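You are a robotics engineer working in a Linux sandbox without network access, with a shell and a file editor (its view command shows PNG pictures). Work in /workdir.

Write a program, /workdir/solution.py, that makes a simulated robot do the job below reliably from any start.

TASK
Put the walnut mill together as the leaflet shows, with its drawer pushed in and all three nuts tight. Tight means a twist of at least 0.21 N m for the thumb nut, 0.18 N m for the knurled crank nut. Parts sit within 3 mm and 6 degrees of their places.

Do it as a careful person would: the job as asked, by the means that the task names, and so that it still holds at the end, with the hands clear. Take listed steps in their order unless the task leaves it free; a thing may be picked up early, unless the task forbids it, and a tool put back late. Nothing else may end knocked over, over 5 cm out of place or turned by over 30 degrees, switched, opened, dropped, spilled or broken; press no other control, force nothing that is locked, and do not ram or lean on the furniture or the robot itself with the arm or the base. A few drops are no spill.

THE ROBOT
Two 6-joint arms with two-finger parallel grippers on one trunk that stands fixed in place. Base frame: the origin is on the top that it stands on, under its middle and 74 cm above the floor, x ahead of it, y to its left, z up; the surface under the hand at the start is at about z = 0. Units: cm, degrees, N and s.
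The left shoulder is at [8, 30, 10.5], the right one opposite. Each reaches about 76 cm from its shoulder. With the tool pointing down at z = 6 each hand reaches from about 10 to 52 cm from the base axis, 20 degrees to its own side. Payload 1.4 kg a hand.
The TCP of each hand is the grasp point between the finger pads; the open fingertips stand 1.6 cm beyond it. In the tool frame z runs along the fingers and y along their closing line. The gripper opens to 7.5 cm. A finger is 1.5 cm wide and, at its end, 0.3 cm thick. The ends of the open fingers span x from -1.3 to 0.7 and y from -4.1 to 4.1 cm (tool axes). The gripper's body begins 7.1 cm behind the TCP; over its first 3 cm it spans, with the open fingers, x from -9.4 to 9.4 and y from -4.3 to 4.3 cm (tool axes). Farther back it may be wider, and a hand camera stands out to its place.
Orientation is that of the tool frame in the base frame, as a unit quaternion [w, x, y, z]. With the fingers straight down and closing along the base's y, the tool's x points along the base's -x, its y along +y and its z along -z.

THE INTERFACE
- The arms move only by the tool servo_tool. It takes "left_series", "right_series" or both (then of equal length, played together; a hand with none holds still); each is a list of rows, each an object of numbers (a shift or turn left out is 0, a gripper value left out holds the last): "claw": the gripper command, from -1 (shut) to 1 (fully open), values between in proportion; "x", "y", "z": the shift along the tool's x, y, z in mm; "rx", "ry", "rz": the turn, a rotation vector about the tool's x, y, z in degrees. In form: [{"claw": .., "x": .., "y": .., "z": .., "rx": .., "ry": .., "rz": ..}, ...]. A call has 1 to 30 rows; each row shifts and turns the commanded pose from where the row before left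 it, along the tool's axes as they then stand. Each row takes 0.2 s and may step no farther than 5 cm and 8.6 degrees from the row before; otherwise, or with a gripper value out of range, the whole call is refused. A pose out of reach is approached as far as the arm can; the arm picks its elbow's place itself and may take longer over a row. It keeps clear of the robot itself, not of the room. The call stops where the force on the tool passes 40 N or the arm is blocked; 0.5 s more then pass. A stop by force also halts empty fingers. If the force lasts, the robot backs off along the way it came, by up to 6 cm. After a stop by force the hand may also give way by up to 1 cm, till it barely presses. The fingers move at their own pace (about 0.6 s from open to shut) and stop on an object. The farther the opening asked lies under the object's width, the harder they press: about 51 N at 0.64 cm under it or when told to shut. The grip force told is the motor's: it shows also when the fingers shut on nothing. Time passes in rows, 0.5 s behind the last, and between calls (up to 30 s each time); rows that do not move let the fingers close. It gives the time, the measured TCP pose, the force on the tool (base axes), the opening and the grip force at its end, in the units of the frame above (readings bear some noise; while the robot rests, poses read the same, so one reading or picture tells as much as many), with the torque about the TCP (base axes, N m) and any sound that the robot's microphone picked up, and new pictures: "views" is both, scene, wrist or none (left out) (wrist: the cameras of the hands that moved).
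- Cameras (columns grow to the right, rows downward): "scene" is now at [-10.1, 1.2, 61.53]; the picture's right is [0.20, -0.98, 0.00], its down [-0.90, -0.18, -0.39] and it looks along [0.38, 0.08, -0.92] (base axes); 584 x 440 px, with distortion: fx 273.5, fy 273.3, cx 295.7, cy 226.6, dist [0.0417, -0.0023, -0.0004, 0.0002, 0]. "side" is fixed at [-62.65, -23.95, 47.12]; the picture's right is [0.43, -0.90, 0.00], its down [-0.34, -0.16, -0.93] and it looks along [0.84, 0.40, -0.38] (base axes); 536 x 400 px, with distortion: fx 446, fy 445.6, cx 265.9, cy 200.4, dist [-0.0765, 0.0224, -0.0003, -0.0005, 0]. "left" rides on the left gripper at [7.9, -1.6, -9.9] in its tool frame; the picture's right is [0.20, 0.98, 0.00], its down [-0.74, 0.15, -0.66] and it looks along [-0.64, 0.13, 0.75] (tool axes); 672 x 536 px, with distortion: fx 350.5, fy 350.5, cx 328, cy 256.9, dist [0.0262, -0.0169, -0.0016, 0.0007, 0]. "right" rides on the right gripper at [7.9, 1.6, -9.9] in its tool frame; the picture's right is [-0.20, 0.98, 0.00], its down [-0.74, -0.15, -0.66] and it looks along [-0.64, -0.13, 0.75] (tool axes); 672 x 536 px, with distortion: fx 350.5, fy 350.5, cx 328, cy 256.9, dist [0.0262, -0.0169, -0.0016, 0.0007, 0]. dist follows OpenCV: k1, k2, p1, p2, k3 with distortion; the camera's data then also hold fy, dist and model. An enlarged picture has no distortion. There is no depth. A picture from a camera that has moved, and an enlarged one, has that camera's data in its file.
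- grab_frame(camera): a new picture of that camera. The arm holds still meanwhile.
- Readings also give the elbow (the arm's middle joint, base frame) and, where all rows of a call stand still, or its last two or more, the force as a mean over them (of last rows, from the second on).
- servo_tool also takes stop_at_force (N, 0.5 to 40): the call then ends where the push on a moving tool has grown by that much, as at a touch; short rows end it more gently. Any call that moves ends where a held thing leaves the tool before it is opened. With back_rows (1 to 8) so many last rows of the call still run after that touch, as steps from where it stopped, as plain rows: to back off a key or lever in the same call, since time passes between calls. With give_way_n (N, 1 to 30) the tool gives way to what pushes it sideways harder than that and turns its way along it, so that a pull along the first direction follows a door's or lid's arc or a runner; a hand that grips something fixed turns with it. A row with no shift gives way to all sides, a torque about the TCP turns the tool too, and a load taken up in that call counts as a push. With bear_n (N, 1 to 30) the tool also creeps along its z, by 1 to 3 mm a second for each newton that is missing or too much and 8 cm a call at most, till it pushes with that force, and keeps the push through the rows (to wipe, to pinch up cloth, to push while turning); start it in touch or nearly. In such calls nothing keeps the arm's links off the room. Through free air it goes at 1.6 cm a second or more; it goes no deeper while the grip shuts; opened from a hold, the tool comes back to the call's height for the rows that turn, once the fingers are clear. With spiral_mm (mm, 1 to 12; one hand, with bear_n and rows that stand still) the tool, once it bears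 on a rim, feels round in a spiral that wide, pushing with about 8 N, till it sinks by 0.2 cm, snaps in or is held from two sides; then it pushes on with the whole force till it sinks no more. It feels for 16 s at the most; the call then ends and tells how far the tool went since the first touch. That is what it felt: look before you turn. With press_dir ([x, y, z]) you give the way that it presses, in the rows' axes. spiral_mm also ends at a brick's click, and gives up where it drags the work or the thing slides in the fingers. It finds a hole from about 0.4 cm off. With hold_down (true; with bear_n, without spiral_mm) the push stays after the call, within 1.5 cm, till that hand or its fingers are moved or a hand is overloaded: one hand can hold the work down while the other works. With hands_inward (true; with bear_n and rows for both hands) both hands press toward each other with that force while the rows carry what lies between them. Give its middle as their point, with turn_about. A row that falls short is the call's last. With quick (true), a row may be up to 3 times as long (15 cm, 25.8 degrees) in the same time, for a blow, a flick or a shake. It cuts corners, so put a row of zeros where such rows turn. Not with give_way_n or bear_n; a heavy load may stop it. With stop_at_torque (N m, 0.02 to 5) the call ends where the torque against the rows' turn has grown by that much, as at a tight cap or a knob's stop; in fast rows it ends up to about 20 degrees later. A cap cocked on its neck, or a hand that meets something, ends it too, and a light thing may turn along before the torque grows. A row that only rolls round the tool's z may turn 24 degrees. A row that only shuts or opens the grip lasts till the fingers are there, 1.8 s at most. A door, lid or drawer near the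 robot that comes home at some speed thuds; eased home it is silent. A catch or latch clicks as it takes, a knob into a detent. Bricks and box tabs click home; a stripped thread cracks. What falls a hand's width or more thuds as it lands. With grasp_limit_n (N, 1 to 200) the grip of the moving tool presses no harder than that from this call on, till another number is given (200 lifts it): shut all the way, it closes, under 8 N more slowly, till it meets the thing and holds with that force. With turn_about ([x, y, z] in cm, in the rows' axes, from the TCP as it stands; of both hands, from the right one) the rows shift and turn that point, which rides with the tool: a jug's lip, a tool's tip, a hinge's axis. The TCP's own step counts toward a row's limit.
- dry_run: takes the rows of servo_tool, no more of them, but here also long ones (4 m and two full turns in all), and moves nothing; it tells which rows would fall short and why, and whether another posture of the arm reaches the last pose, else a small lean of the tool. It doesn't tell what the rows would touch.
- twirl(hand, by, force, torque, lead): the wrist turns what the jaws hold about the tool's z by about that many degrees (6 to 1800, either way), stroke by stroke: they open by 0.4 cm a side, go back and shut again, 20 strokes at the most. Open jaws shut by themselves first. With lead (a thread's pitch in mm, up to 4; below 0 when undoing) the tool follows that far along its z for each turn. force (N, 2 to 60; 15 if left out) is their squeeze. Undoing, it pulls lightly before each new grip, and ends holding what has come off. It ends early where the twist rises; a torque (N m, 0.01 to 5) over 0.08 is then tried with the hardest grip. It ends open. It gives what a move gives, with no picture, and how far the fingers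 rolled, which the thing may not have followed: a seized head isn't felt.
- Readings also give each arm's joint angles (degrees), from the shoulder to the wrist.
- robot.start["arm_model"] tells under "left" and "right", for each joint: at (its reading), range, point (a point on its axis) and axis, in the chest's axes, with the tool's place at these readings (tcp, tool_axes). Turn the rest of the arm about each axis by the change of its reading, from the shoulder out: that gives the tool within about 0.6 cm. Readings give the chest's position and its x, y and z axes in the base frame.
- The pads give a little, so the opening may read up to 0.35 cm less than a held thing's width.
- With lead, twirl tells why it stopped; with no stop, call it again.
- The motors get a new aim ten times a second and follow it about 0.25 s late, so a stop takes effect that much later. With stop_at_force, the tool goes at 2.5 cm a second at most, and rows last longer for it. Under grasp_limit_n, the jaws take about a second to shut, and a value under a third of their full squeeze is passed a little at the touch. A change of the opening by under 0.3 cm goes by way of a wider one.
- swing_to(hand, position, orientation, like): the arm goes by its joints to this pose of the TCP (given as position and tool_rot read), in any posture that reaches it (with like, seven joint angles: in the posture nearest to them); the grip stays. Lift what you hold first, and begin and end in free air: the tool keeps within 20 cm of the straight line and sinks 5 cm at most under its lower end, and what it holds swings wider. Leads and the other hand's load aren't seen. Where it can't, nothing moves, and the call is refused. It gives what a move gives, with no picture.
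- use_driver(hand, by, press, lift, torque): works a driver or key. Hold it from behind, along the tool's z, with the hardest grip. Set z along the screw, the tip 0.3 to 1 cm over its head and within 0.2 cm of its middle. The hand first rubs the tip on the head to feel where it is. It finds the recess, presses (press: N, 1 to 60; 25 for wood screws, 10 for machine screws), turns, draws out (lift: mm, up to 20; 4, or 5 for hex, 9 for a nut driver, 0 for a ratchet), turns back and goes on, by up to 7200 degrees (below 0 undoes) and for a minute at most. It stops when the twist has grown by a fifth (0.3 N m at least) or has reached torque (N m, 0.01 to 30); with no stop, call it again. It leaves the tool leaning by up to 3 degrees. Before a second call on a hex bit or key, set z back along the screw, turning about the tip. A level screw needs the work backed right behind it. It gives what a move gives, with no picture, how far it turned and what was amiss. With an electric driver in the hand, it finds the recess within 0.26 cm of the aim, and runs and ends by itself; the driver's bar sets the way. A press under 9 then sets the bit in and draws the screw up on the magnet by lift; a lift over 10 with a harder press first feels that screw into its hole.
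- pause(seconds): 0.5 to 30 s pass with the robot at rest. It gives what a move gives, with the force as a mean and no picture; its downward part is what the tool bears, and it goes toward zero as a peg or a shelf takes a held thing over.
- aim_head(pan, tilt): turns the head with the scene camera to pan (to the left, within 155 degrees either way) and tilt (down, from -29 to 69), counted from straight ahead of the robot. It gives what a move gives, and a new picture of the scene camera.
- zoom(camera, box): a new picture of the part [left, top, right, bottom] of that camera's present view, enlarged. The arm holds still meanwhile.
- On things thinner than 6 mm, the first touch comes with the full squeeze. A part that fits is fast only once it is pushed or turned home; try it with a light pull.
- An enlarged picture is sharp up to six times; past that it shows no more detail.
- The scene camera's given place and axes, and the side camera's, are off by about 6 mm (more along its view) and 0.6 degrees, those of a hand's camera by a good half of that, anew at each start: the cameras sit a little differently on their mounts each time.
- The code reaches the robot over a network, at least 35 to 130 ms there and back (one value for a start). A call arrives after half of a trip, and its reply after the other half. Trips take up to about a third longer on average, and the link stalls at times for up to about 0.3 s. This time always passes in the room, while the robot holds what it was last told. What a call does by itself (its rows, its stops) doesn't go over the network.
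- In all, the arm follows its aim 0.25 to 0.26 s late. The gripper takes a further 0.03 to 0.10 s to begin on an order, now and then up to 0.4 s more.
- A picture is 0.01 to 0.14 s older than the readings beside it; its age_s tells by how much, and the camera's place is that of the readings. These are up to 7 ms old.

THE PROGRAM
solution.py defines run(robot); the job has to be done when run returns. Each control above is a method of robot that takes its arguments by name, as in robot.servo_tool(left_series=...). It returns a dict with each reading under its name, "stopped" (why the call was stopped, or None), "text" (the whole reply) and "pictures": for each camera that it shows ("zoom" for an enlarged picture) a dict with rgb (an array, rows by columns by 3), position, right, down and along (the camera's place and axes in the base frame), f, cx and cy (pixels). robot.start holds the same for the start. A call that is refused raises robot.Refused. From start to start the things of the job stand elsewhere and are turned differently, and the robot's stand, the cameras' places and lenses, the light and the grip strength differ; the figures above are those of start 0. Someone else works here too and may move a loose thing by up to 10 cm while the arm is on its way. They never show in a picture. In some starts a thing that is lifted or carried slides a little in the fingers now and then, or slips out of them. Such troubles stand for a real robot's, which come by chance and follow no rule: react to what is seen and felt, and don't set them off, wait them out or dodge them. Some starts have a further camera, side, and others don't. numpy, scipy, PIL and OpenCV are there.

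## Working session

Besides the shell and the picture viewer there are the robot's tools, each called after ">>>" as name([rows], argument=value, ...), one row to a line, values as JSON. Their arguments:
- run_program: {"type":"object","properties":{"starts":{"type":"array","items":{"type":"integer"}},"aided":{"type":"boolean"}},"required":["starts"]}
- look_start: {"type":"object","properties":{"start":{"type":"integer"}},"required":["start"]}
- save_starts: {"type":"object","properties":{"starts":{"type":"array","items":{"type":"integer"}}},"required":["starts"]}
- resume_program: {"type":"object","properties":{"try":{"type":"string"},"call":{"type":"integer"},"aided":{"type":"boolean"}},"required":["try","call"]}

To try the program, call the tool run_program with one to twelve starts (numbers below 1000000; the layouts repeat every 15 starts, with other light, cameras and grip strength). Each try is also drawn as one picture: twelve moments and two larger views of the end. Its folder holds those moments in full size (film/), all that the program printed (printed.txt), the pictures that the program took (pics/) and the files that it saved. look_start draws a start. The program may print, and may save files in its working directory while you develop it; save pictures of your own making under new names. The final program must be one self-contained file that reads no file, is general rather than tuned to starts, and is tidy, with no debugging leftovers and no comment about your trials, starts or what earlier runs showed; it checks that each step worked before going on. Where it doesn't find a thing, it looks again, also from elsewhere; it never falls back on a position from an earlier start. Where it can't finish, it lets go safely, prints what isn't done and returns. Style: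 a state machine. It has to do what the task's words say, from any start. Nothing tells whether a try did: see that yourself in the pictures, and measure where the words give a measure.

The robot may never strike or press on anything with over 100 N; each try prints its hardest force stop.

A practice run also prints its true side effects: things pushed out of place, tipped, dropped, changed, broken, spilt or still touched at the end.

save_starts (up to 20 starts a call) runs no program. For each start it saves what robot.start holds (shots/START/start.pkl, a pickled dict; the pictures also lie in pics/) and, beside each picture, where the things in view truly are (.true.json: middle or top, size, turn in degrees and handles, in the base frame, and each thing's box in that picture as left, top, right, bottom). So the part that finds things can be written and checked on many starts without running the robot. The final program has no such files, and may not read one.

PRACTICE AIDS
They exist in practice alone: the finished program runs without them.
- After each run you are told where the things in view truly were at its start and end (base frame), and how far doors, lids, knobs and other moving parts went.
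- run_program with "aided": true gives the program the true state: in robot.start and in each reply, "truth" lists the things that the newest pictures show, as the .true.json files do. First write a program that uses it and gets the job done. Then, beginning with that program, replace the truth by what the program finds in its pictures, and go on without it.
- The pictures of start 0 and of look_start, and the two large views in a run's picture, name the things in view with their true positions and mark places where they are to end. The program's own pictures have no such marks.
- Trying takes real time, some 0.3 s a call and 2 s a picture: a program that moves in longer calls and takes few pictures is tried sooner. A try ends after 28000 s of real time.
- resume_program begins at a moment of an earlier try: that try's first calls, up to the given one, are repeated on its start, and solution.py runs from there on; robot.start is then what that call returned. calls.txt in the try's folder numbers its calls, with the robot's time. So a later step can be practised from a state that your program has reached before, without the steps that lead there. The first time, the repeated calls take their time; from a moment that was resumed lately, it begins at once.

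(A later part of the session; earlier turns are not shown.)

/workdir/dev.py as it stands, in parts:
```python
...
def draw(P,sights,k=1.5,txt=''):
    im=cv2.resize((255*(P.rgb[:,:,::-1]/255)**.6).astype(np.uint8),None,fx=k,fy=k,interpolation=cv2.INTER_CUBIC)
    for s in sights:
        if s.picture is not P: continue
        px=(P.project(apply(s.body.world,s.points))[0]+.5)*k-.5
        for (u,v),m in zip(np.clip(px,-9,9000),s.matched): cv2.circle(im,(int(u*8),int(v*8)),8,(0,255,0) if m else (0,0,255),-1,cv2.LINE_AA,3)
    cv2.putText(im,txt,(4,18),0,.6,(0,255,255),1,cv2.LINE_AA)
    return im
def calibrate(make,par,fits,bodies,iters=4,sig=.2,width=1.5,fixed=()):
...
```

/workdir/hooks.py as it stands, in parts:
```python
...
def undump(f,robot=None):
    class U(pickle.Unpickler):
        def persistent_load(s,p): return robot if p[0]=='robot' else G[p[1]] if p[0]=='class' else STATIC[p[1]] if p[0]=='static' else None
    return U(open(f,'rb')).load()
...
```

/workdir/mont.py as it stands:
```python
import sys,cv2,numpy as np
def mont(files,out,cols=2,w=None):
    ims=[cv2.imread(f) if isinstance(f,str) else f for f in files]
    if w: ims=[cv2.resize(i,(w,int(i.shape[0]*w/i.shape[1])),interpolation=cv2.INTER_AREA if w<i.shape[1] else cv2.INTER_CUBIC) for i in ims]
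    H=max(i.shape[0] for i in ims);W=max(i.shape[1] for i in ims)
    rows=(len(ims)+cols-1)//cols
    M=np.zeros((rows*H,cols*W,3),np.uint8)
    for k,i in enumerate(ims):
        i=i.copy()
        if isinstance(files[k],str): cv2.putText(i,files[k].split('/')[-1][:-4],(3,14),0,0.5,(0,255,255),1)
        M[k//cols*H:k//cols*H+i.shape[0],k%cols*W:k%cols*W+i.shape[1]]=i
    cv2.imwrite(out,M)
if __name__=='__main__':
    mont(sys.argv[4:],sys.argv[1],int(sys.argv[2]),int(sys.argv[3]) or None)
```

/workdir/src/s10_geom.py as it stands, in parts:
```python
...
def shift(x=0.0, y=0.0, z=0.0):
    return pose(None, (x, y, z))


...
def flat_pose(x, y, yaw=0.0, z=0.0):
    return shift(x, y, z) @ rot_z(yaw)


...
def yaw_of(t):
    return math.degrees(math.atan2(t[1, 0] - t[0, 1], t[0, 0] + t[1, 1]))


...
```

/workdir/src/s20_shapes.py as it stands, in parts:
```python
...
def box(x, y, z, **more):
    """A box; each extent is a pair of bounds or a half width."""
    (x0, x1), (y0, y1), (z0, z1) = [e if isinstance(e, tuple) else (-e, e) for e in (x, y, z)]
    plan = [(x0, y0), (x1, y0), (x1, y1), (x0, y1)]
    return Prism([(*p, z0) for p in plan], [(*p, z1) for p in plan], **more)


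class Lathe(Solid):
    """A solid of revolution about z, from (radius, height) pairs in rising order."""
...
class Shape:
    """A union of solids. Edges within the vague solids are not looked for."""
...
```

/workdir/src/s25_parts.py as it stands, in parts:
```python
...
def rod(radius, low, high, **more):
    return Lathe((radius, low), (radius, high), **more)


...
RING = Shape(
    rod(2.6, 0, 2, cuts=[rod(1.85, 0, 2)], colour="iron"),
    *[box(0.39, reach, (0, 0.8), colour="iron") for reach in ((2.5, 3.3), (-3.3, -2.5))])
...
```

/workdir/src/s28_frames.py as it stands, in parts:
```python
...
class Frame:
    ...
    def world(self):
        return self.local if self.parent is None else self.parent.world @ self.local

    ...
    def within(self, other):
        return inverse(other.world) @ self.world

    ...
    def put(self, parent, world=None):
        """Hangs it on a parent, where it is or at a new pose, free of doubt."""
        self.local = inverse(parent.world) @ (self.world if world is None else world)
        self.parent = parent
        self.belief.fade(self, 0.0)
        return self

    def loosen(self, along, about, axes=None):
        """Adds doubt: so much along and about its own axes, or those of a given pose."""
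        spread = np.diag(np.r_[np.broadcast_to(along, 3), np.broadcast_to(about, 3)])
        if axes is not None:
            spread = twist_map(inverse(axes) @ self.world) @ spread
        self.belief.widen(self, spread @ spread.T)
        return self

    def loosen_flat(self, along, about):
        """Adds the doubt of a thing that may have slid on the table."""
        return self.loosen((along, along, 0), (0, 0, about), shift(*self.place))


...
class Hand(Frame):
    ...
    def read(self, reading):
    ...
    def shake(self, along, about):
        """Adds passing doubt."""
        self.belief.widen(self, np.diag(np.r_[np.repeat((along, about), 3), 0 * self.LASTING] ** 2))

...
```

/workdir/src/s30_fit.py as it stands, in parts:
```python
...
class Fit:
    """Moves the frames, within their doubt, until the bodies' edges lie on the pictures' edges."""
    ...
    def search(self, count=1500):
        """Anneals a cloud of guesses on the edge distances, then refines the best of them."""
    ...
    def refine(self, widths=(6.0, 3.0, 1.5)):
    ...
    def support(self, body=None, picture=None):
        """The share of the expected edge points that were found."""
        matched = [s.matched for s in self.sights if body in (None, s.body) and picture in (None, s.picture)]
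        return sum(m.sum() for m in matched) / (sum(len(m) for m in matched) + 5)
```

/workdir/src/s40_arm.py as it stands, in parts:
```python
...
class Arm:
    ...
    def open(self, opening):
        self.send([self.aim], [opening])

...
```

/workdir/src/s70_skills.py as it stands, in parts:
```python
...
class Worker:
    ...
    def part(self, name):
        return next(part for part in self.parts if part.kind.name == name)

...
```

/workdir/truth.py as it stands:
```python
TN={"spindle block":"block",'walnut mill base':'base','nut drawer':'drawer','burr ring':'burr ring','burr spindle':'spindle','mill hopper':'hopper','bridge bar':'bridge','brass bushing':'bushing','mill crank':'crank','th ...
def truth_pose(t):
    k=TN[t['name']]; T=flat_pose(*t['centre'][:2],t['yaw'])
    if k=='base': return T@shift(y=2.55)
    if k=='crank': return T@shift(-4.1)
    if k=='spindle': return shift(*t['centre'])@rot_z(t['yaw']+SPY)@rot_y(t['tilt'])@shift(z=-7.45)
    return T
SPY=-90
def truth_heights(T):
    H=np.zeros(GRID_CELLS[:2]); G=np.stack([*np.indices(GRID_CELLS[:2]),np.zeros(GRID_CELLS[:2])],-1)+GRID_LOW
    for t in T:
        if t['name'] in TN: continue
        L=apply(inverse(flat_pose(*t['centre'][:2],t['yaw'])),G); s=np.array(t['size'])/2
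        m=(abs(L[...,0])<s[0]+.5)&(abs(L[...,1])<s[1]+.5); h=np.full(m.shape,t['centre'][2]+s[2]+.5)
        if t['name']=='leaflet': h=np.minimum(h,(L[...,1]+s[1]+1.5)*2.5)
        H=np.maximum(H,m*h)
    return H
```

View /workdir/start0/pics/000_scene.png

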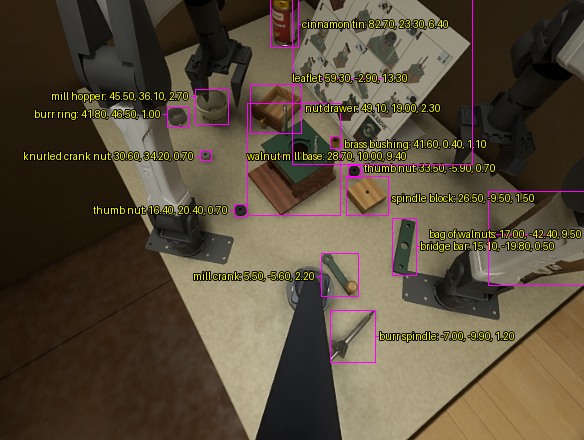

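```bash
cd /workdir && python3 mont.py /tmp/m.jpg 1 0 runs/012_start3/look/0046.jpg runs/012_start3/look/0074.jpg runs/012_start3/look/0109.jpg; cut -c1-230 runs/012_start7/trace.txt | sed -n '10,200p'
```

```text
13 STATE choose burr ring t=19 cpu=2 
13 STATE fetch burr ring t=20 cpu=3 burr ring left cost 9.0 final True w 5.2 pad [ 0.  -0.   1.8] q [-18. -11. 136.  55. -20. -89.] -> [-35.  23.  76.  60.  -2.  -5.]
14   move<travel l 22 pad [26.09 24.57  7.84] lag [0.28 0.   0.14] w 7.5 F [-0.6  0.9  0.1] Tz -0.03 
17   LOOK True burr ri=0.77 base=0.85 0.7/0.8/0.8 dhand [-0.33 -0.14  0.13] dlocal [0.03 0.01 0.   0.   0.   0.04] true-est [ 0.13 -0.05  0.  ] tilt 0/0.0
18   move<reach l 6 pad [25.95 25.33  3.65] lag [-0.11 -0.    0.08] w 7.5 F [-0.1 -1.5  2.1] Tz 0.08 
20   LOOK True burr ri=0.69 base=0.90 0.7/0.7 dhand [ 0.07 -0.03 -0.07] dlocal [ 0.01  0.01  0.    0.    0.   -0.31] true-est [ 0.14 -0.05  0.  ] tilt 0/0.0
21   move<reach l 3 pad [26.19 25.66  1.83] lag [ 0.04 -0.    0.03] w 7.5 F [-0.9 -0.7  0.2] Tz 0.04 
22   shut<grasp l 2 pad [26.16 25.75  1.74] lag [-0.04  0.09 -0.09] w 5.12 F [ 0.6 -0.3  1.6] Tz -0.04 
23   move<lift l 6 pad [25.88 25.89  6.16] lag [-0.28  0.14 -0.58] w 5.12 F [ 0.2  0.4 -3. ] Tz 0.01 off [-14.88  20.01  -5.18] rot [  0.86   0.19 100.77]
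25   LOOK True burr ri=0.82 base=0.85 0.8/0.8 dhand [ 0.01 -0.   -0.02] dlocal [ 0.04  0.03 -0.05 -0.17 -0.18  0.26] true-est [ 0.14 -0.04 -0.05] tilt 1/0.6
25 STATE insert burr ring t=40 cpu=5 
27   move<travel l 36 pad [40.63  5.99 13.85] lag [-0.13  0.26  0.34] w 5.12 F [ 0.1  0.8 -1.5] Tz 0.03 off [-0.13  0.29  2.45] rot [ 0.54 -0.07  0.31]
28   move<lower l 4 pad [40.72  5.62 13.2 ] lag [-0.05 -0.1   0.1 ] w 5.12 F [-0.4  0.6 -2.3] Tz 0.03 off [-0.06 -0.09  1.8 ] rot [ 0.12  0.13 -0.36]
31   LOOK True burr ri=0.81 base=0.72 0.8/0.8/0.8 dhand [-0.09  0.15 -0.59] dlocal [-0.02  0.01  0.03 -0.13  0.38 -0.35] true-est [-0.07  0.07  0.06] tilt 2/1.7
32   move<lower l 1 pad [40.74  5.7  12.35] lag [-0.02  0.04 -0.12] w 5.12 F [ 7.  -5.7  3.6] Tz 0.01 off [-0.02  0.05  0.98] rot [ 0.2   0.11 -0.48]
34   LOOK True burr ri=0.87 base=0.66 0.9/0.8 dhand [-0.01 -0.03 -0.07] dlocal [-0.01  0.01  0.01  0.03  0.05 -0.11] true-est [-0.08  0.07  0.07] tilt 0/0.4
35   move<settle l 1 pad [40.72  5.66 12.25] lag [-0.03 -0.01 -0.1 ] w 5.12 F [ 0.1 -1.   0. ] Tz -0.08 off [-0.04  0.01  0.9 ] rot [ 0.45  0.26 -0.49]
36   move<settle l 1 pad [40.73  5.7  12.17] lag [-0.01  0.04 -0.17] w 5.12 F [-3.7  1.6 -2.7] Tz 0.02 off [-0.03  0.04  0.82] rot [0.25 0.45 0.18]
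37   move<settle l 1 pad [40.68  5.68 12.02] lag [-0.06  0.01 -0.3 ] w 5.12 F [ 0.2 -0.3 -1.8] Tz -0.03 off [-0.08  0.02  0.67] rot [0.09 0.38 0.27]
38   move<settle l 1 pad [40.68  5.64 12.05] lag [-0.06 -0.03 -0.24] w 5.12 F [-2.2  1.4 -3.5] Tz -0.02 off [-0.08 -0.02  0.7 ] rot [0.19 0.23 0.19]
39   move<settle l 1 pad [40.69  5.67 12.3 ] lag [-0.05  0.01  0.  ] w 5.12 F [-1.2  0.7 -2.2] Tz 0.01 off [-0.07  0.01  0.95] rot [0.05 0.15 0.18]
40   press<lower l 5 pad [40.68  5.63 11.97] lag [-0.07 -0.03  0.32] w 5.12 F [ 8.  -5.4  2.5] Tz -0.01 off [-0.06 -0.03  0.62] rot [-0.17 -0.4  -0.09]
41   press<lower l 16 pad [40.71  5.71 12.02] lag [-0.04  0.05  0.37] w 5.12 F [-0.6 -0.3 -1.3] Tz -0.02 off [-0.02  0.04  0.66] rot [-0.32 -0.59 -0.21]
42   press<lower l 16 pad [40.65  5.64 12.05] lag [-0.1  -0.02  0.41] w 5.12 F [-1.5  0.7 -3.1] Tz -0.03 off [-0.09 -0.04  0.69] rot [-0.54 -0.55 -0.28]
43   move<lower l 4 pad [40.82  5.6  13.65] lag [ 0.07 -0.06  0.62] w 5.12 F [-1.6  1.1 -1.9] Tz -0.01 off [ 0.11 -0.09  2.29] rot [-0.95 -1.16 -0.21]
46   LOOK True burr ri=0.83 base=0.71 0.8/0.9/0.8 dhand [-0.02  0.01  0.05] dlocal [-0.02 -0.   -0.   -0.07  0.05 -0.01] true-est [-0.06  0.04  0.06] tilt 2/1.4
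47   move<lower l 4 pad [40.73  5.57 12.77] lag [-0.03 -0.08  0.32] w 5.12 F [ 6.3 -4.7  1.1] Tz -0.07 off [-0.03 -0.1   1.42] rot [-0.44 -0.05 -0.2 ]
49   LOOK True burr ri=0.88 base=0.68 0.9/0.9 dhand [ 0.04  0.03 -0.04] dlocal [ 0.01  0.    0.    0.01 -0.08 -0.11] true-est [-0.02  0.05  0.03] tilt 1/0.5
50   move<settle l 1 pad [40.83  5.71 12.34] lag [ 0.08  0.07 -0.09] w 5.12 F [ 0.6  0.3 -0.9] Tz -0.05 off [0.09 0.06 0.98] rot [ 0.2  -0.07  0.26]
51   move<settle l 1 pad [40.82  5.68 12.31] lag [ 0.06  0.02 -0.04] w 5.12 F [ 2.3 -0.4  0.5] Tz -0.07 off [0.08 0.03 0.95] rot [ 0.02 -0.04 -0.02]
52   move<settle l 1 pad [40.81  5.66 12.31] lag [ 0.05  0.01 -0.04] w 5.12 F [-0.1  0.2 -0.2] Tz -0.03 off [0.07 0.01 0.95] rot [ 0.02 -0.05 -0.02]
53   move<settle l 1 pad [40.79  5.72 12.3 ] lag [ 0.04  0.06 -0.05] w 5.12 F [-1.7  2.  -3.2] Tz 0.0 off [0.05 0.07 0.95] rot [0.16 0.16 0.13]
54   move<settle l 1 pad [40.88  5.72 12.36] lag [0.13 0.06 0.02] w 5.12 F [ 7.  -5.4  4.1] Tz 0.06 off [0.14 0.07 1.01] rot [-0.02 -0.02  0.23]
55   press<lower l 5 pad [40.77  5.62 12.25] lag [ 0.03 -0.03  0.61] w 5.12 F [ 2.2 -1.1  2.7] Tz 0.03 off [ 0.05 -0.04  0.89] rot [-0.54 -0.84 -0.07]
56   press<lower l 16 pad [40.75  5.53 12.27] lag [ 0.01 -0.12  0.63] w 5.12 F [-1.2  0.6  0.1] Tz -0.04 off [ 0.03 -0.14  0.91] rot [-0.55 -0.98 -0.21]
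57   press<lower l 16 pad [40.77  5.48 12.27] lag [ 0.03 -0.17  0.64] w 5.12 F [ 1.3 -0.3  2.1] Tz -0.01 off [ 0.06 -0.19  0.92] rot [-0.68 -1.05 -0.22]
58   move<lower l 4 pad [40.47  5.7  12.89] lag [-0.28  0.05 -0.16] w 5.12 F [-2.7  0.9 -3.1] Tz 0.03 off [-0.27  0.05  1.54] rot [ 0.04 -0.21 -0.36]
61   LOOK True burr ri=0.87 base=0.73 0.9/0.9/0.8 dhand [0.02 0.05 0.04] dlocal [-0.01 -0.   -0.   -0.02  0.05 -0.04] true-est [-0.04  0.1   0.02] tilt 1/0.3
62   move<lower l 3 pad [40.68  5.62 12.63] lag [-0.07 -0.01  0.17] w 5.12 F [-1.4  0.4 -1.5] Tz 0.02 off [-0.07 -0.01  1.28] rot [ 0.11  0.09 -0.1 ]
64   LOOK True burr ri=0.87 base=0.68 0.9/0.9 dhand [-0.02 -0.04 -0.04] dlocal [ 0.   -0.    0.   -0.05 -0.07 -0.09] true-est [-0.    0.06  0.06] tilt 0/0.1
65   move<settle l 1 pad [40.81  5.52 12.45] lag [ 0.08 -0.12  0.05] w 5.12 F [ 1.  -1.  -0.2] Tz -0.05 off [ 0.06 -0.14  1.09] rot [-0.16 -0.14 -0.  ]
66   move<settle l 1 pad [40.72  5.57 12.35] lag [-0.05 -0.06 -0.02] w 5.12 F [-1.5  0.9 -1.1] Tz 0.02 off [-0.04 -0.08  1.  ] rot [0.04 0.17 0.03]
67   move<settle l 1 pad [40.72  5.57 12.36] lag [-0.03 -0.07  0.01] w 5.12 F [-1.3  1.  -1.8] Tz 0.02 off [-0.04 -0.09  1.01] rot [-0.1   0.1   0.02]
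68   move<settle l 1 pad [40.73  5.59 12.35] lag [-0.02 -0.05 -0.  ] w 5.12 F [-0.1 -0.8 -1.3] Tz 0.06 off [-0.03 -0.07  1.  ] rot [0.01 0.07 0.04]
69   move<settle l 1 pad [40.75  5.62 12.35] lag [ 0.   -0.02 -0.  ] w 5.12 F [ 0.8 -0.5 -1.5] Tz 0.03 off [-0.01 -0.04  1.  ] rot [-0.01  0.07  0.14]
70   press<lower l 5 pad [40.72  5.63 12.25] lag [-0.03 -0.03  0.6 ] w 5.12 F [ 1.9 -2.3  4.8] Tz -0.01 off [-0.02 -0.04  0.89] rot [-0.34 -0.31  0.09]
71   press<lower l 16 pad [40.92  5.54 12.25] lag [ 0.17 -0.12  0.61] w 5.12 F [ 0.  -1.4  0.5] Tz 0.05 off [ 0.19 -0.14  0.9 ] rot [-0.67 -0.7   0.04]
72   press<lower l 16 pad [40.92  5.49 12.25] lag [ 0.17 -0.17  0.61] w 5.12 F [-1.2  0.7  0.6] Tz -0.01 off [ 0.18 -0.19  0.89] rot [-0.74 -0.67 -0.2 ]
73   move<lower l 4 pad [40.74  5.7  12.96] lag [-0.01  0.04 -0.09] w 5.12 F [-2.2  0.8 -2.4] Tz 0.0 off [-0.01  0.04  1.61] rot [-0.1  -0.01 -0.1 ]
76   LOOK True burr ri=0.85 base=0.72 0.8/0.9/0.8 dhand [-0.04 -0.03  0.01] dlocal [-0.01  0.   -0.    0.04  0.13 -0.06] true-est [-0.03  0.07 -0.02] tilt 0/0.2
77   move<lower l 3 pad [40.79  5.61 12.71] lag [ 0.04 -0.03  0.25] w 5.12 F [ 0.1  0.4 -1.7] Tz 0.01 off [ 0.03 -0.03  1.35] rot [-0.04  0.29 -0.09]
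79   LOOK True burr ri=0.85 base=0.69 0.8/0.9 dhand [ 0.01 -0.    0.  ] dlocal [ 0.01  0.    0.   -0.02 -0.1  -0.01] true-est [-0.03  0.13  0.04] tilt 0/0.2
80   move<settle l 1 pad [40.7   5.61 12.4 ] lag [-0.05 -0.04 -0.01] w 5.12 F [ 7.9 -5.6  2.5] Tz 0.06 off [-0.04 -0.05  1.05] rot [-0.18 -0.1  -0.31]
81   move<settle l 1 pad [40.73  5.66 12.33] lag [-0.01  0.02 -0.02] w 5.12 F [-1.1  1.  -2.2] Tz -0.04 off [-0.01  0.01  0.98] rot [-0.11 -0.21 -0.14]
82   press<lower l 5 pad [40.72  5.62 12.3 ] lag [-0.02 -0.03  0.65] w 5.12 F [ 2.7 -0.8  5.2] Tz -0.09 off [-0.02 -0.03  0.95] rot [-0.12 -0.21 -0.03]
83   press<lower l 16 pad [40.77  5.7  12.29] lag [0.03 0.05 0.65] w 5.12 F [-2.3  1.4  0. ] Tz -0.01 off [0.04 0.04 0.94] rot [-0.43 -0.73  0.27]
84   press<lower l 16 pad [40.88  5.61 12.3 ] lag [ 0.14 -0.04  0.67] w 5.12 F [ 0.2 -1.1  1.4] Tz -0.03 off [ 0.16 -0.06  0.95] rot [-0.61 -0.9   0.37]
84 Traceback (most recent call last):
  File "solution.py", line 1732, in run
    while state: enter(JOB,state); state=state()
                                         ~~~~~^^
  File "solution.py", line 1614, in insert
    self.lower(arm, self.seat, step.gates, step.mouth)
    ~~~~~~~~~~^^^^^^^^^^^^^^^^^^^^^^^^^^^^^^^^^^^^^^^^
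  File "solution.py", line 1535, in lower
    raise Setback(f"the {part.kind.name} does not go on")
<run_path>.Setback: the burr ring does not go on
```

View /tmp/m.jpg

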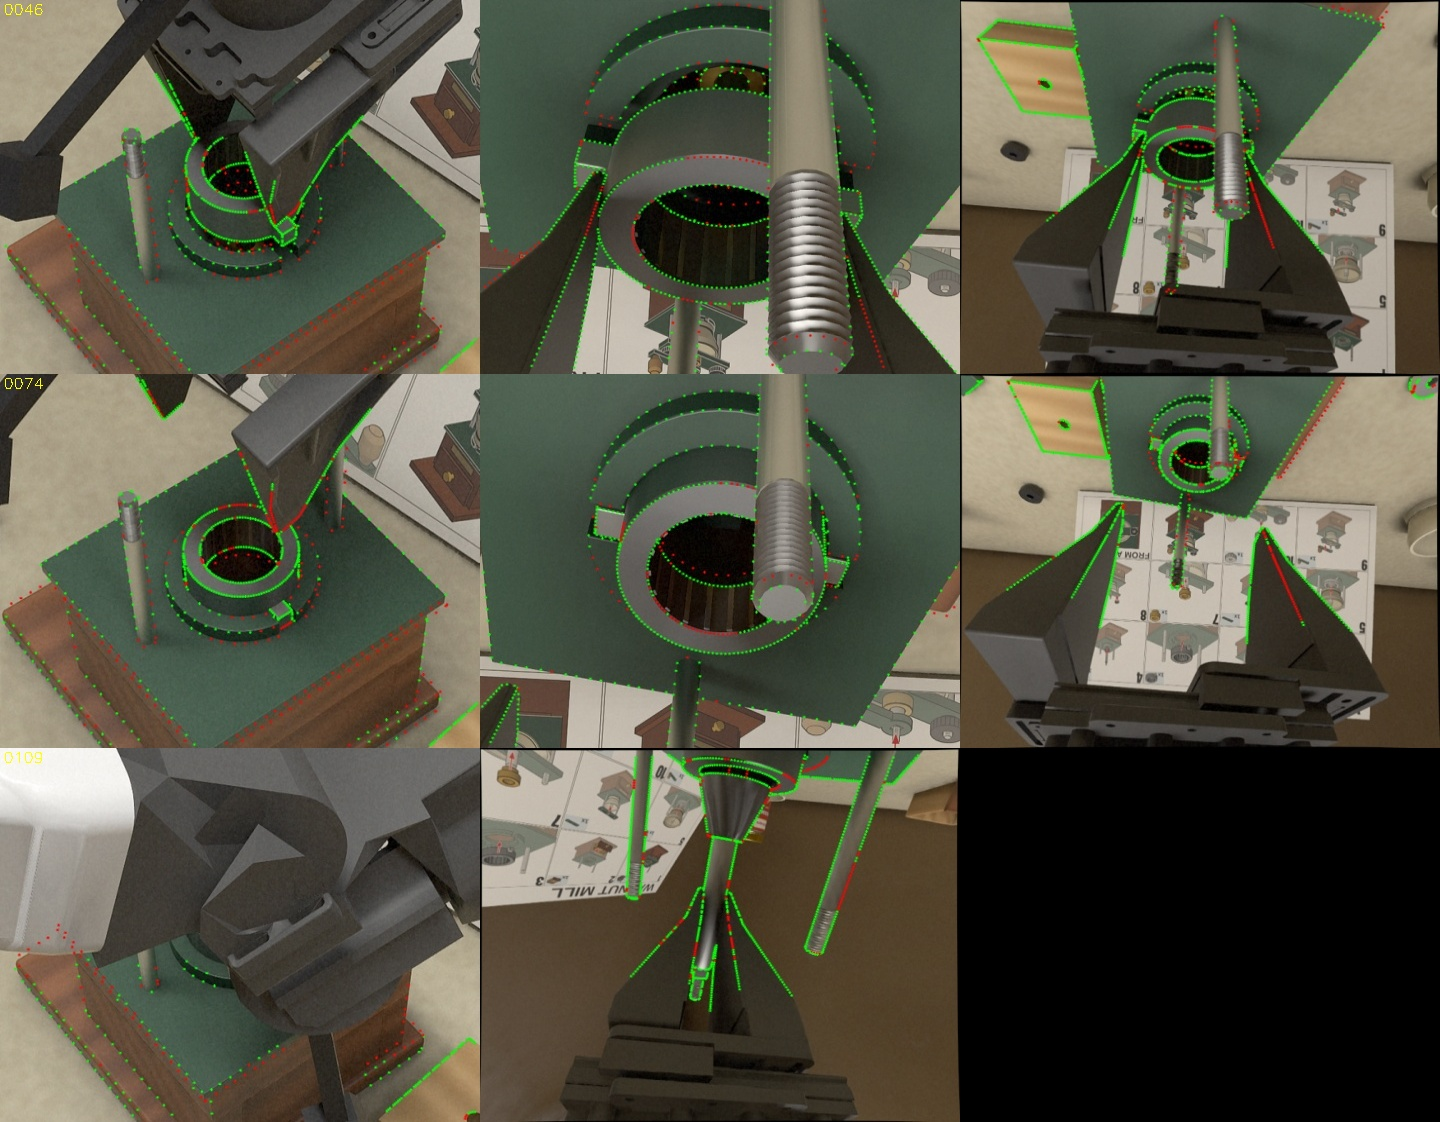

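```bash
cd /workdir && ls runs/012_start3/pics | head -80 | tr '\n' ' '; cat runs/012_start3/printed.txt | tail -30; sed -n 70,76p runs/012_start3/calls.txt | cut -c1-200
```

```text
000_left.json 000_left.png 000_right.json 000_right.png 000_scene.json 000_scene.png 000_side.json 000_side.png 002_zoom.json 002_zoom.png 004_zoom.json 004_zoom.png 006_zoom.json 006_zoom.png 008_zoom.json 008_zoom.png 009_scene.json 009_scene.png 013_scene.json 013_scene.png 014_zoom.json 014_zoom.png 017_zoom.json 017_zoom.png 018_zoom.json 018_zoom.png 019_left.json 019_left.png 021_zoom.json 021_zoom.png 022_zoom.json 022_zoom.png 028_zoom.json 028_zoom.png 029_zoom.json 029_zoom.png 033_zoom.json 033_zoom.png 034_zoom.json 034_zoom.png 035_left.json 035_left.png 037_zoom.json 037_zoom.png 038_zoom.json 038_zoom.png 051_zoom.json 051_zoom.png 052_zoom.json 052_zoom.png 053_left.json 053_left.png 055_zoom.json 055_zoom.png 056_zoom.json 056_zoom.png 066_zoom.json 066_zoom.png 067_zoom.json 067_zoom.png 068_left.json 068_left.png 070_zoom.json 070_zoom.png 071_zoom.json 071_zoom.png 083_zoom.json 083_zoom.png 084_zoom.json 084_zoom.png 085_left.json 085_left.png 088_zoom.json 088_zoom.png 089_zoom.json 089_zoom.png 090_left.json 090_left.png 092_zoom.json 092_zoom.png n
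    while state: enter(JOB,state); state=state()
                                         ~~~~~^^
  File "solution.py", line 1614, in insert
    self.lower(arm, self.seat, step.gates, step.mouth)
    ~~~~~~~~~~^^^^^^^^^^^^^^^^^^^^^^^^^^^^^^^^^^^^^^^^
  File "solution.py", line 1535, in lower
    raise Setback(f"the {part.kind.name} does not go on")
<run_path>.Setback: the spindle does not go on

70 79.7 s servo_tool
71 81.7 s servo_tool
72 81.8 s zoom
73 81.8 s zoom
74 81.9 s grab_frame
75 91.8 s servo_tool
76 91.8 s zoom
```

```bash
cd /workdir && python3 - <<'E'
import cv2,numpy as np
ims=[cv2.imread(f'runs/012_start3/pics/{n}_zoom.png') for n in ('083','084','051','052')]
ims=[(255*(i/255)**.6).astype(np.uint8) for i in ims]
from mont import mont
mont(ims,'/tmp/m.jpg',2,760)
E
```

```text
(no output)
```

View /tmp/m.jpg

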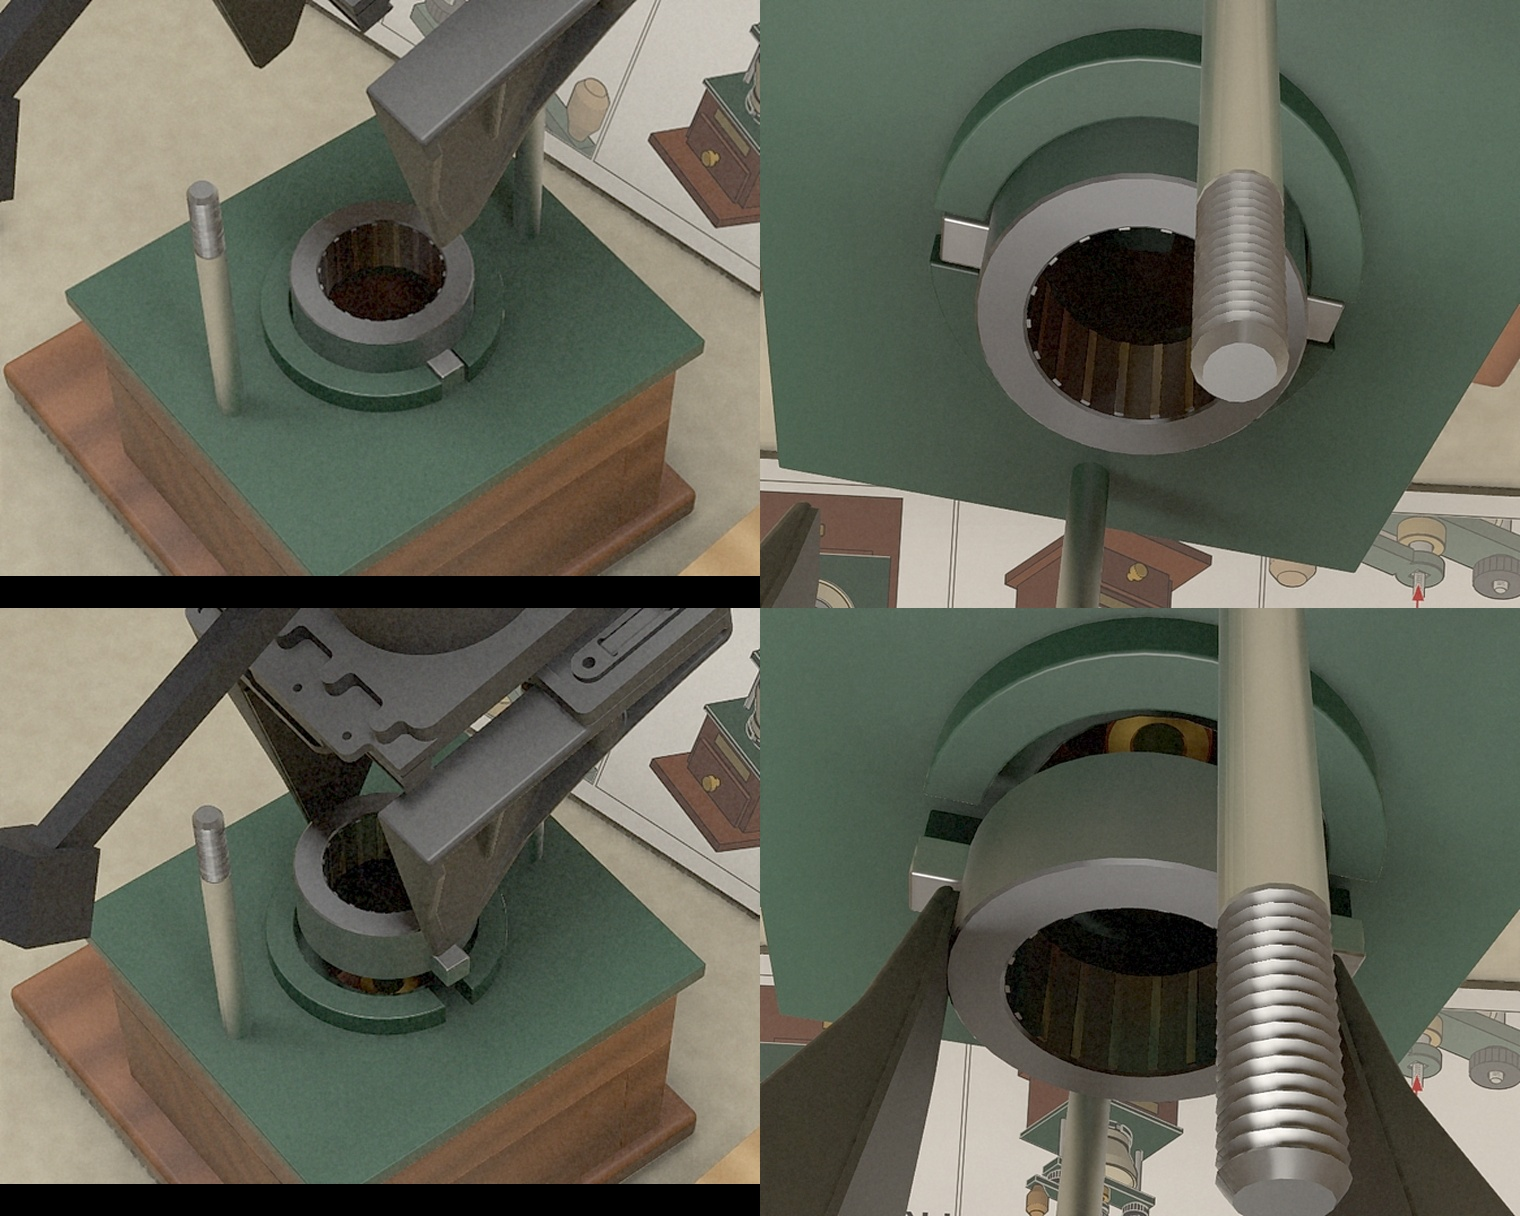

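```bash
cd /workdir && cat > .gitignore <<'E'
runs/
shots/
pics/
start0/
__pycache__/
E
git add -A >/dev/null 2>&1; git commit -qm "framework" ; cat >> dev.py <<'E'
exec(compile(open('/workdir/hooks.py').read(),'/workdir/hooks.py','exec'))
E
cat > keep/c6.py <<'E'
exec(open('/workdir/dev.py').read())
def make(z0,z1,z2,z3,px,py,bx,by,ro,ri,nw,rh,zb,rb,rbi,post,zt,pr,fx,fy0,fy1):
    return Shape(
    box(fx, (fy0, fy1), (0, z0)),
    box(bx, by, (z0, z1), cuts=[box(4.6, (-7, 5), (z0-.01, 6.0)), rod(2.1, 5, z1+.1)]),
    box(px, py, (z1, z2), cuts=[rod(rh, z1, z2)]),
    rod(ro, z2, z3, cuts=[rod(ri, z2, z3), box(nw, 4, (z2, z3+.001))]),
    rod(rb, 6.2, zb, cuts=[rod(rbi, 6.4, zb)]),
    *[Lathe((pr, z2), (pr, zt-.1), (0.3, zt), at=shift(x)) for x in (post,-post)])
par=dict(z0=1.5,z1=9.05,z2=9.65,z3=10.5,px=6.9,py=6.5,bx=6.25,by=6,ro=3.52,ri=2.7,nw=.49,rh=2,zb=7.6,rb=.87,rbi=.45,post=5.4,zt=18.8,pr=.4,fx=7.5,fy0=-11.55,fy1=6.45)
fits=[];bodies=[]
for f in ['3/look/0013','3/look/0031','3/look/0046','3/look/0074','3/look/0078','3/look/0090','7/look/0013','7/look/0031','7/look/0046','7/look/0017']:
    s,pics,needed,a,k=undump(f'runs/012_start{f}.pkl')
    s.scene.loosen(.3,.3); s.mill.loosen_flat(.1,.3)
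    for arm in s.arms.values(): arm.hand.shake(.2,.4)
    ring=s.part('burr ring'); ring.loosen(.1,1)
    F=Fit([(p,b) for p in pics for b in (s.mill,ring,s.part('block'))],s.occluders).refine()
    fits.append(F); bodies.append(s.mill)
calibrate(make,par,fits,bodies,iters=3,width=3,fixed=('zt',))
calibrate(make,par,fits,bodies,iters=3,fixed=('zt',))
for F,b in zip(fits,bodies): print(F.support(b),[x.body.within(b)[:3,3] for x in F.sights if x.body.shape is RING][:1],b.place)
mont([draw(P,F.sights,1.2) for F in (fits[0],fits[2],fits[3]) for P in list(dict.fromkeys(p for p,_ in F.pairs))[:2]][1:5],'/tmp/m.jpg',2)
E
time python3 keep/c6.py
```

```text
z0=1.503(13), z1=9.336(13), z2=9.769(9), z3=10.551(9), px=6.848(7), py=6.419(5), bx=6.175(9), by=6.053(10), ro=3.482(4), ri=2.671(5), nw=0.452(8), rh=2.002(6), zb=7.738(20), rb=0.883(11), rbi=0.436(13), post=5.358(8), pr=0.391(2), fx=7.442(9), fy0=-11.447(16), fy1=6.313(11)
z0=1.554(13), z1=9.260(13), z2=9.788(9), z3=10.567(9), px=6.830(7), py=6.404(5), bx=6.185(9), by=6.015(10), ro=3.483(4), ri=2.674(5), nw=0.455(8), rh=1.996(7), zb=7.755(21), rb=0.892(13), rbi=0.434(13), post=5.337(8), pr=0.394(2), fx=7.436(10), fy0=-11.410(17), fy1=6.227(12)
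0.7759626604434072 [array([ 14.93, -27.02,   0.04])] [32.84  2.46  0.  ]
0.45897435897435895 [array([-0.02,  0.14, 11.24])] [33.18  1.92  0.  ]
0.767175572519084 [array([-0.07,  0.07, 11.25])] [32.79  2.35 -0.  ]
0.8225419664268585 [array([-0.07, -0.02,  9.74])] [32.79  2.4  -0.  ]
0.940149625935162 [] [32.89  2.35 -0.  ]
0.783375314861461 [array([-0.03,  0.01,  9.77])] [32.78  2.42 -0.  ]
0.8002717391304348 [array([22.42, -9.87,  0.  ])] [40.65  5.83  0.  ]
0.8181818181818182 [array([ 0.09, -0.04, 10.87])] [40.57  5.72  0.  ]
0.7992700729927007 [array([-0.23,  0.02, 11.97])] [40.57  5.75  0.  ]
0.9365079365079365 [array([22.5 , -9.91,  0.01])] [40.74  5.82 -0.  ]bash: git: command not found

real	0m24.631s
user	0m39.005s
sys	0m0.642s
```

View /tmp/m.jpg

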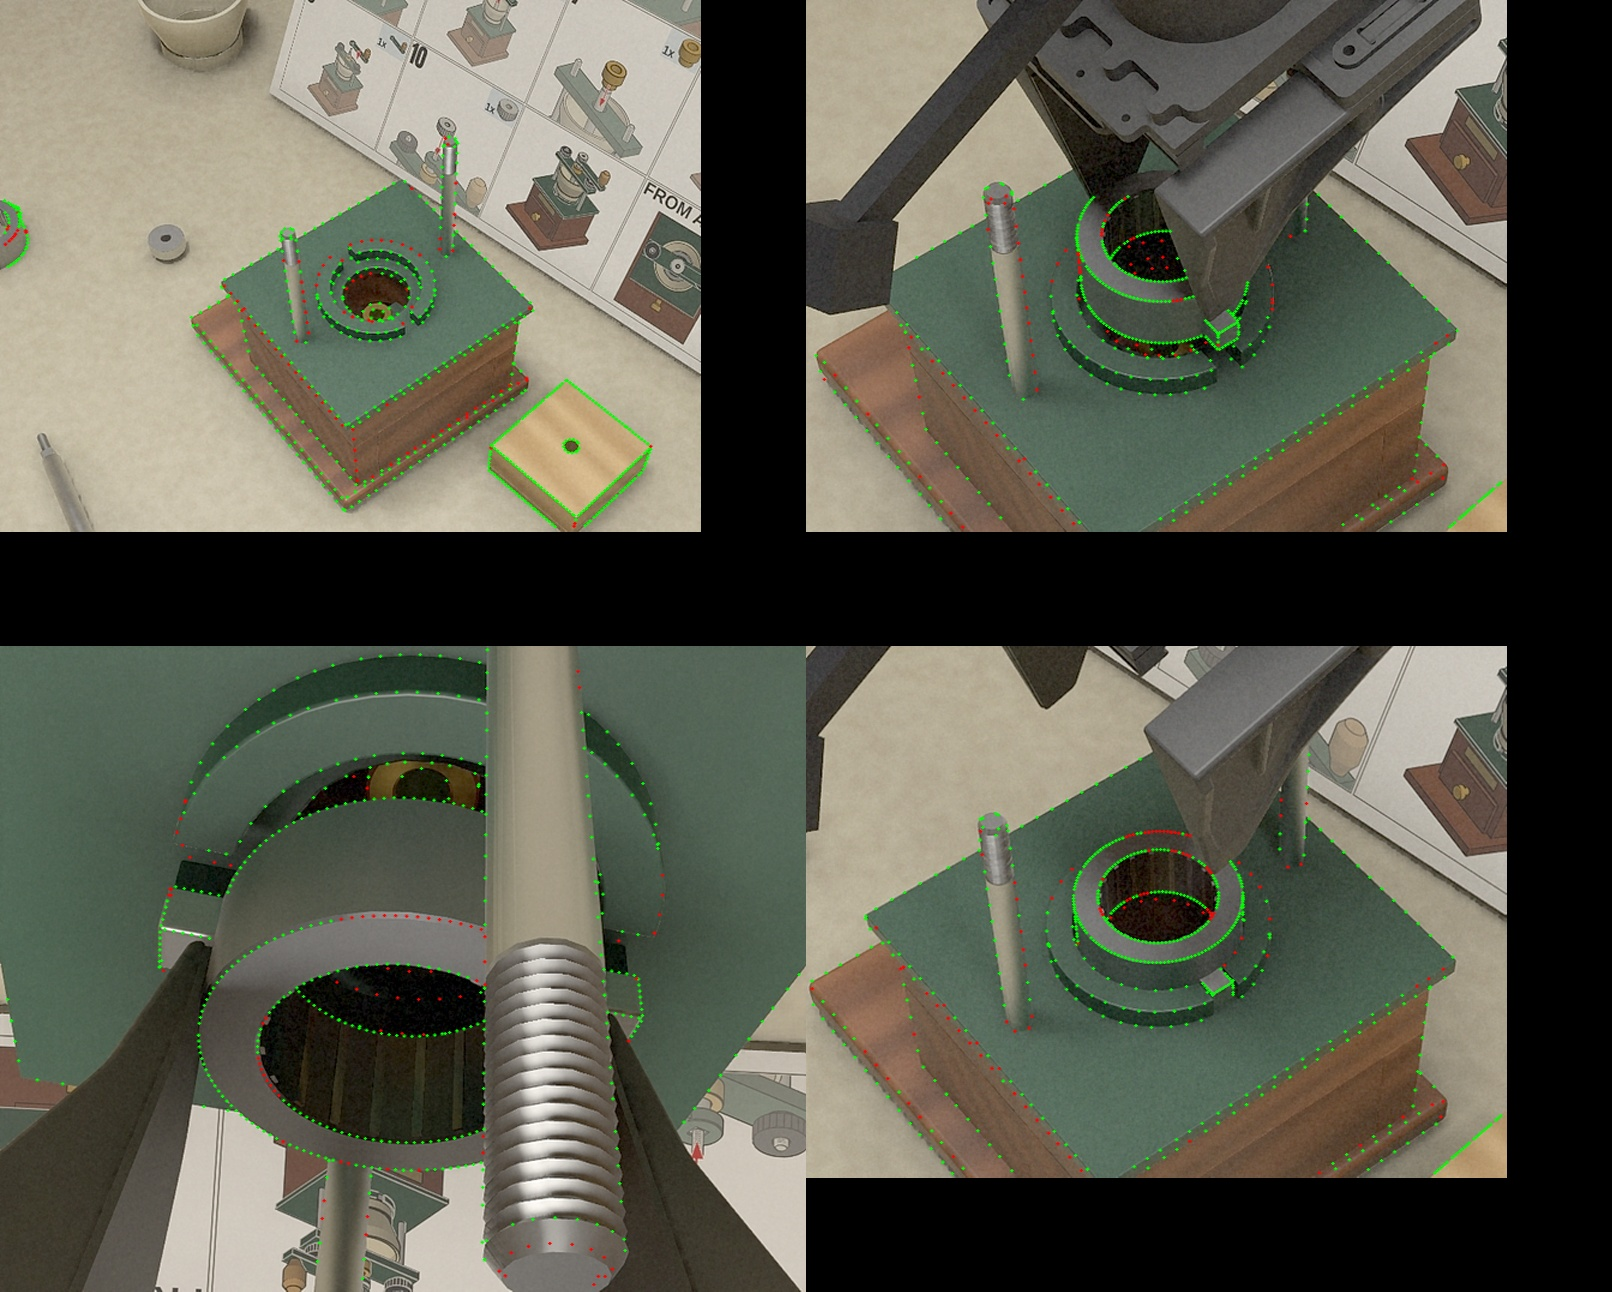

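```bash
cd /workdir && rm .gitignore; mkdir -p bak && cp -r src bak/src_a && cat > keep/c6.py <<'E'
exec(open('/workdir/dev.py').read())
def make(z0,z1,z2,z3,px,py,py2,bx,by,by2,ro,ri,nw,rh,zb,rb,rbi,post,zt,zc,rt,pr,fx,fy0,fy1):
    return Shape(
    box(fx, (fy0, fy1), (0, z0)),
    box(bx, (-by2,by), (z0, z1), cuts=[box(4.6, (-7, 5), (z0-.01, 6.0)), rod(2.1, 5, z1+.1)]),
    box(px, (-py2,py), (z1, z2), cuts=[rod(rh, z1, z2)]),
    rod(ro, z2, z3, cuts=[rod(ri, z2, z3), box(nw, 4, (z2, z3+.001))]),
    rod(rb, 6.2, zb, cuts=[rod(rbi, 6.4, zb)]),
    *[Lathe((pr, z2), (pr, zc), (rt, zt), at=shift(x)) for x in (post,-post)])
par=dict(z0=1.5,z1=9.25,z2=9.8,z3=10.6,px=6.87,py=6.45,py2=6.45,bx=6.2,by=6,by2=6,ro=3.5,ri=2.69,nw=.47,rh=2,zb=7.8,rb=.88,rbi=.45,post=5.38,zt=18.8,zc=18.65,rt=.28,pr=.4,fx=7.5,fy0=-11.5,fy1=6.4)
fits=[];bodies=[]
for f in ['3/look/0013','3/look/0034','3/look/0046','3/look/0059','3/look/0074','3/look/0078','3/look/0090','3/look/0109','7/look/0013','7/look/0031','7/look/0046','7/look/0017']:
    s,pics,needed,a,k=undump(f'runs/012_start{f}.pkl')
    s.scene.loosen(.3,.3); s.mill.loosen_flat(.1,.3); s.mill.shape=make(**par)
    for arm in s.arms.values(): arm.hand.shake(.2,.4)
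    ring=s.part('burr ring')
    if ring.parent is s.mill: ring.put(s.mill,s.mill.world@flat_pose(0,0,yaw_of(ring.local),9.8)).loosen_flat(.1,1)
    elif ring.parent is s.table: ring.loosen_flat(.2,1)
    else: ring.loosen(.1,1)
    F=Fit([(p,b) for p in pics for b in (s.mill,ring,s.part('block'))],s.occluders).search()
    fits.append(F); bodies.append(s.mill)
calibrate(make,par,fits,bodies,iters=3,width=3,fixed=('z2',))
calibrate(make,par,fits,bodies,iters=3,fixed=('z2',))
for F,b in zip(fits,bodies): print(F.support(b),[x.body.within(b)[:3,3] for x in F.sights if x.body.shape is RING][:1],b.place)
mont([draw(P,F.sights,1.1) for F in (fits[2],fits[10],fits[7]) for P in list(dict.fromkeys(p for p,_ in F.pairs))[1:3]][:6],'/tmp/m.jpg',3)
E
time python3 keep/c6.py
```

```text
z0=1.507(12), z1=9.382(10), z3=10.588(6), px=6.853(6), py=6.447(6), py2=6.422(7), bx=6.199(8), by=6.073(11), by2=6.045(22), ro=3.493(3), ri=2.681(4), nw=0.465(7), rh=2.007(5), zb=7.758(16), rb=0.885(10), rbi=0.445(10), post=5.371(7), zt=18.896(10), zc=18.752(61), rt=0.312(8), pr=0.393(2), fx=7.465(8), fy0=-11.465(17), fy1=6.330(11)
z0=1.558(13), z1=9.276(11), z3=10.585(6), px=6.846(6), py=6.427(6), py2=6.414(7), bx=6.206(9), by=6.029(11), by2=6.011(23), ro=3.493(3), ri=2.684(4), nw=0.470(7), rh=2.012(6), zb=7.763(16), rb=0.883(10), rbi=0.441(10), post=5.351(7), zt=18.883(11), zc=18.737(24), rt=0.305(8), pr=0.396(2), fx=7.455(9), fy0=-11.423(18), fy1=6.247(12)
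0.7714958775029447 [array([ 14.93, -27.1 ,   0.  ])] [32.86  2.48  0.  ]
0.7868525896414342 [array([-0.03, -0.3 , 10.61])] [32.88  2.35  0.  ]
0.787012987012987 [array([-0.06,  0.07, 11.28])] [32.82  2.37 -0.  ]
0.8113924050632911 [array([-0.19,  0.06, 11.69])] [32.81  2.38  0.  ]
0.8252427184466019 [array([-0.03, -0.01,  9.8 ])] [32.81  2.41 -0.  ]
0.9402985074626866 [] [32.89  2.35  0.  ]
0.781578947368421 [array([-0.04,  0.02,  9.8 ])] [32.79  2.44  0.  ]
0.7875243664717348 [array([-0.04, -0.02,  9.8 ])] [32.82  2.42 -0.  ]
0.7961696306429549 [array([22.45, -9.88,  0.  ])] [40.66  5.85  0.  ]
0.8026315789473685 [array([ 0.11, -0.04, 10.9 ])] [40.59  5.76  0.  ]
0.8059332509270705 [array([-0.21,  0.02, 12.01])] [40.59  5.78  0.  ]
0.9365079365079365 [array([22.5 , -9.92, -0.  ])] [40.76  5.83  0.  ]
real	0m31.736s
user	0m50.971s
sys	0m0.743s
```

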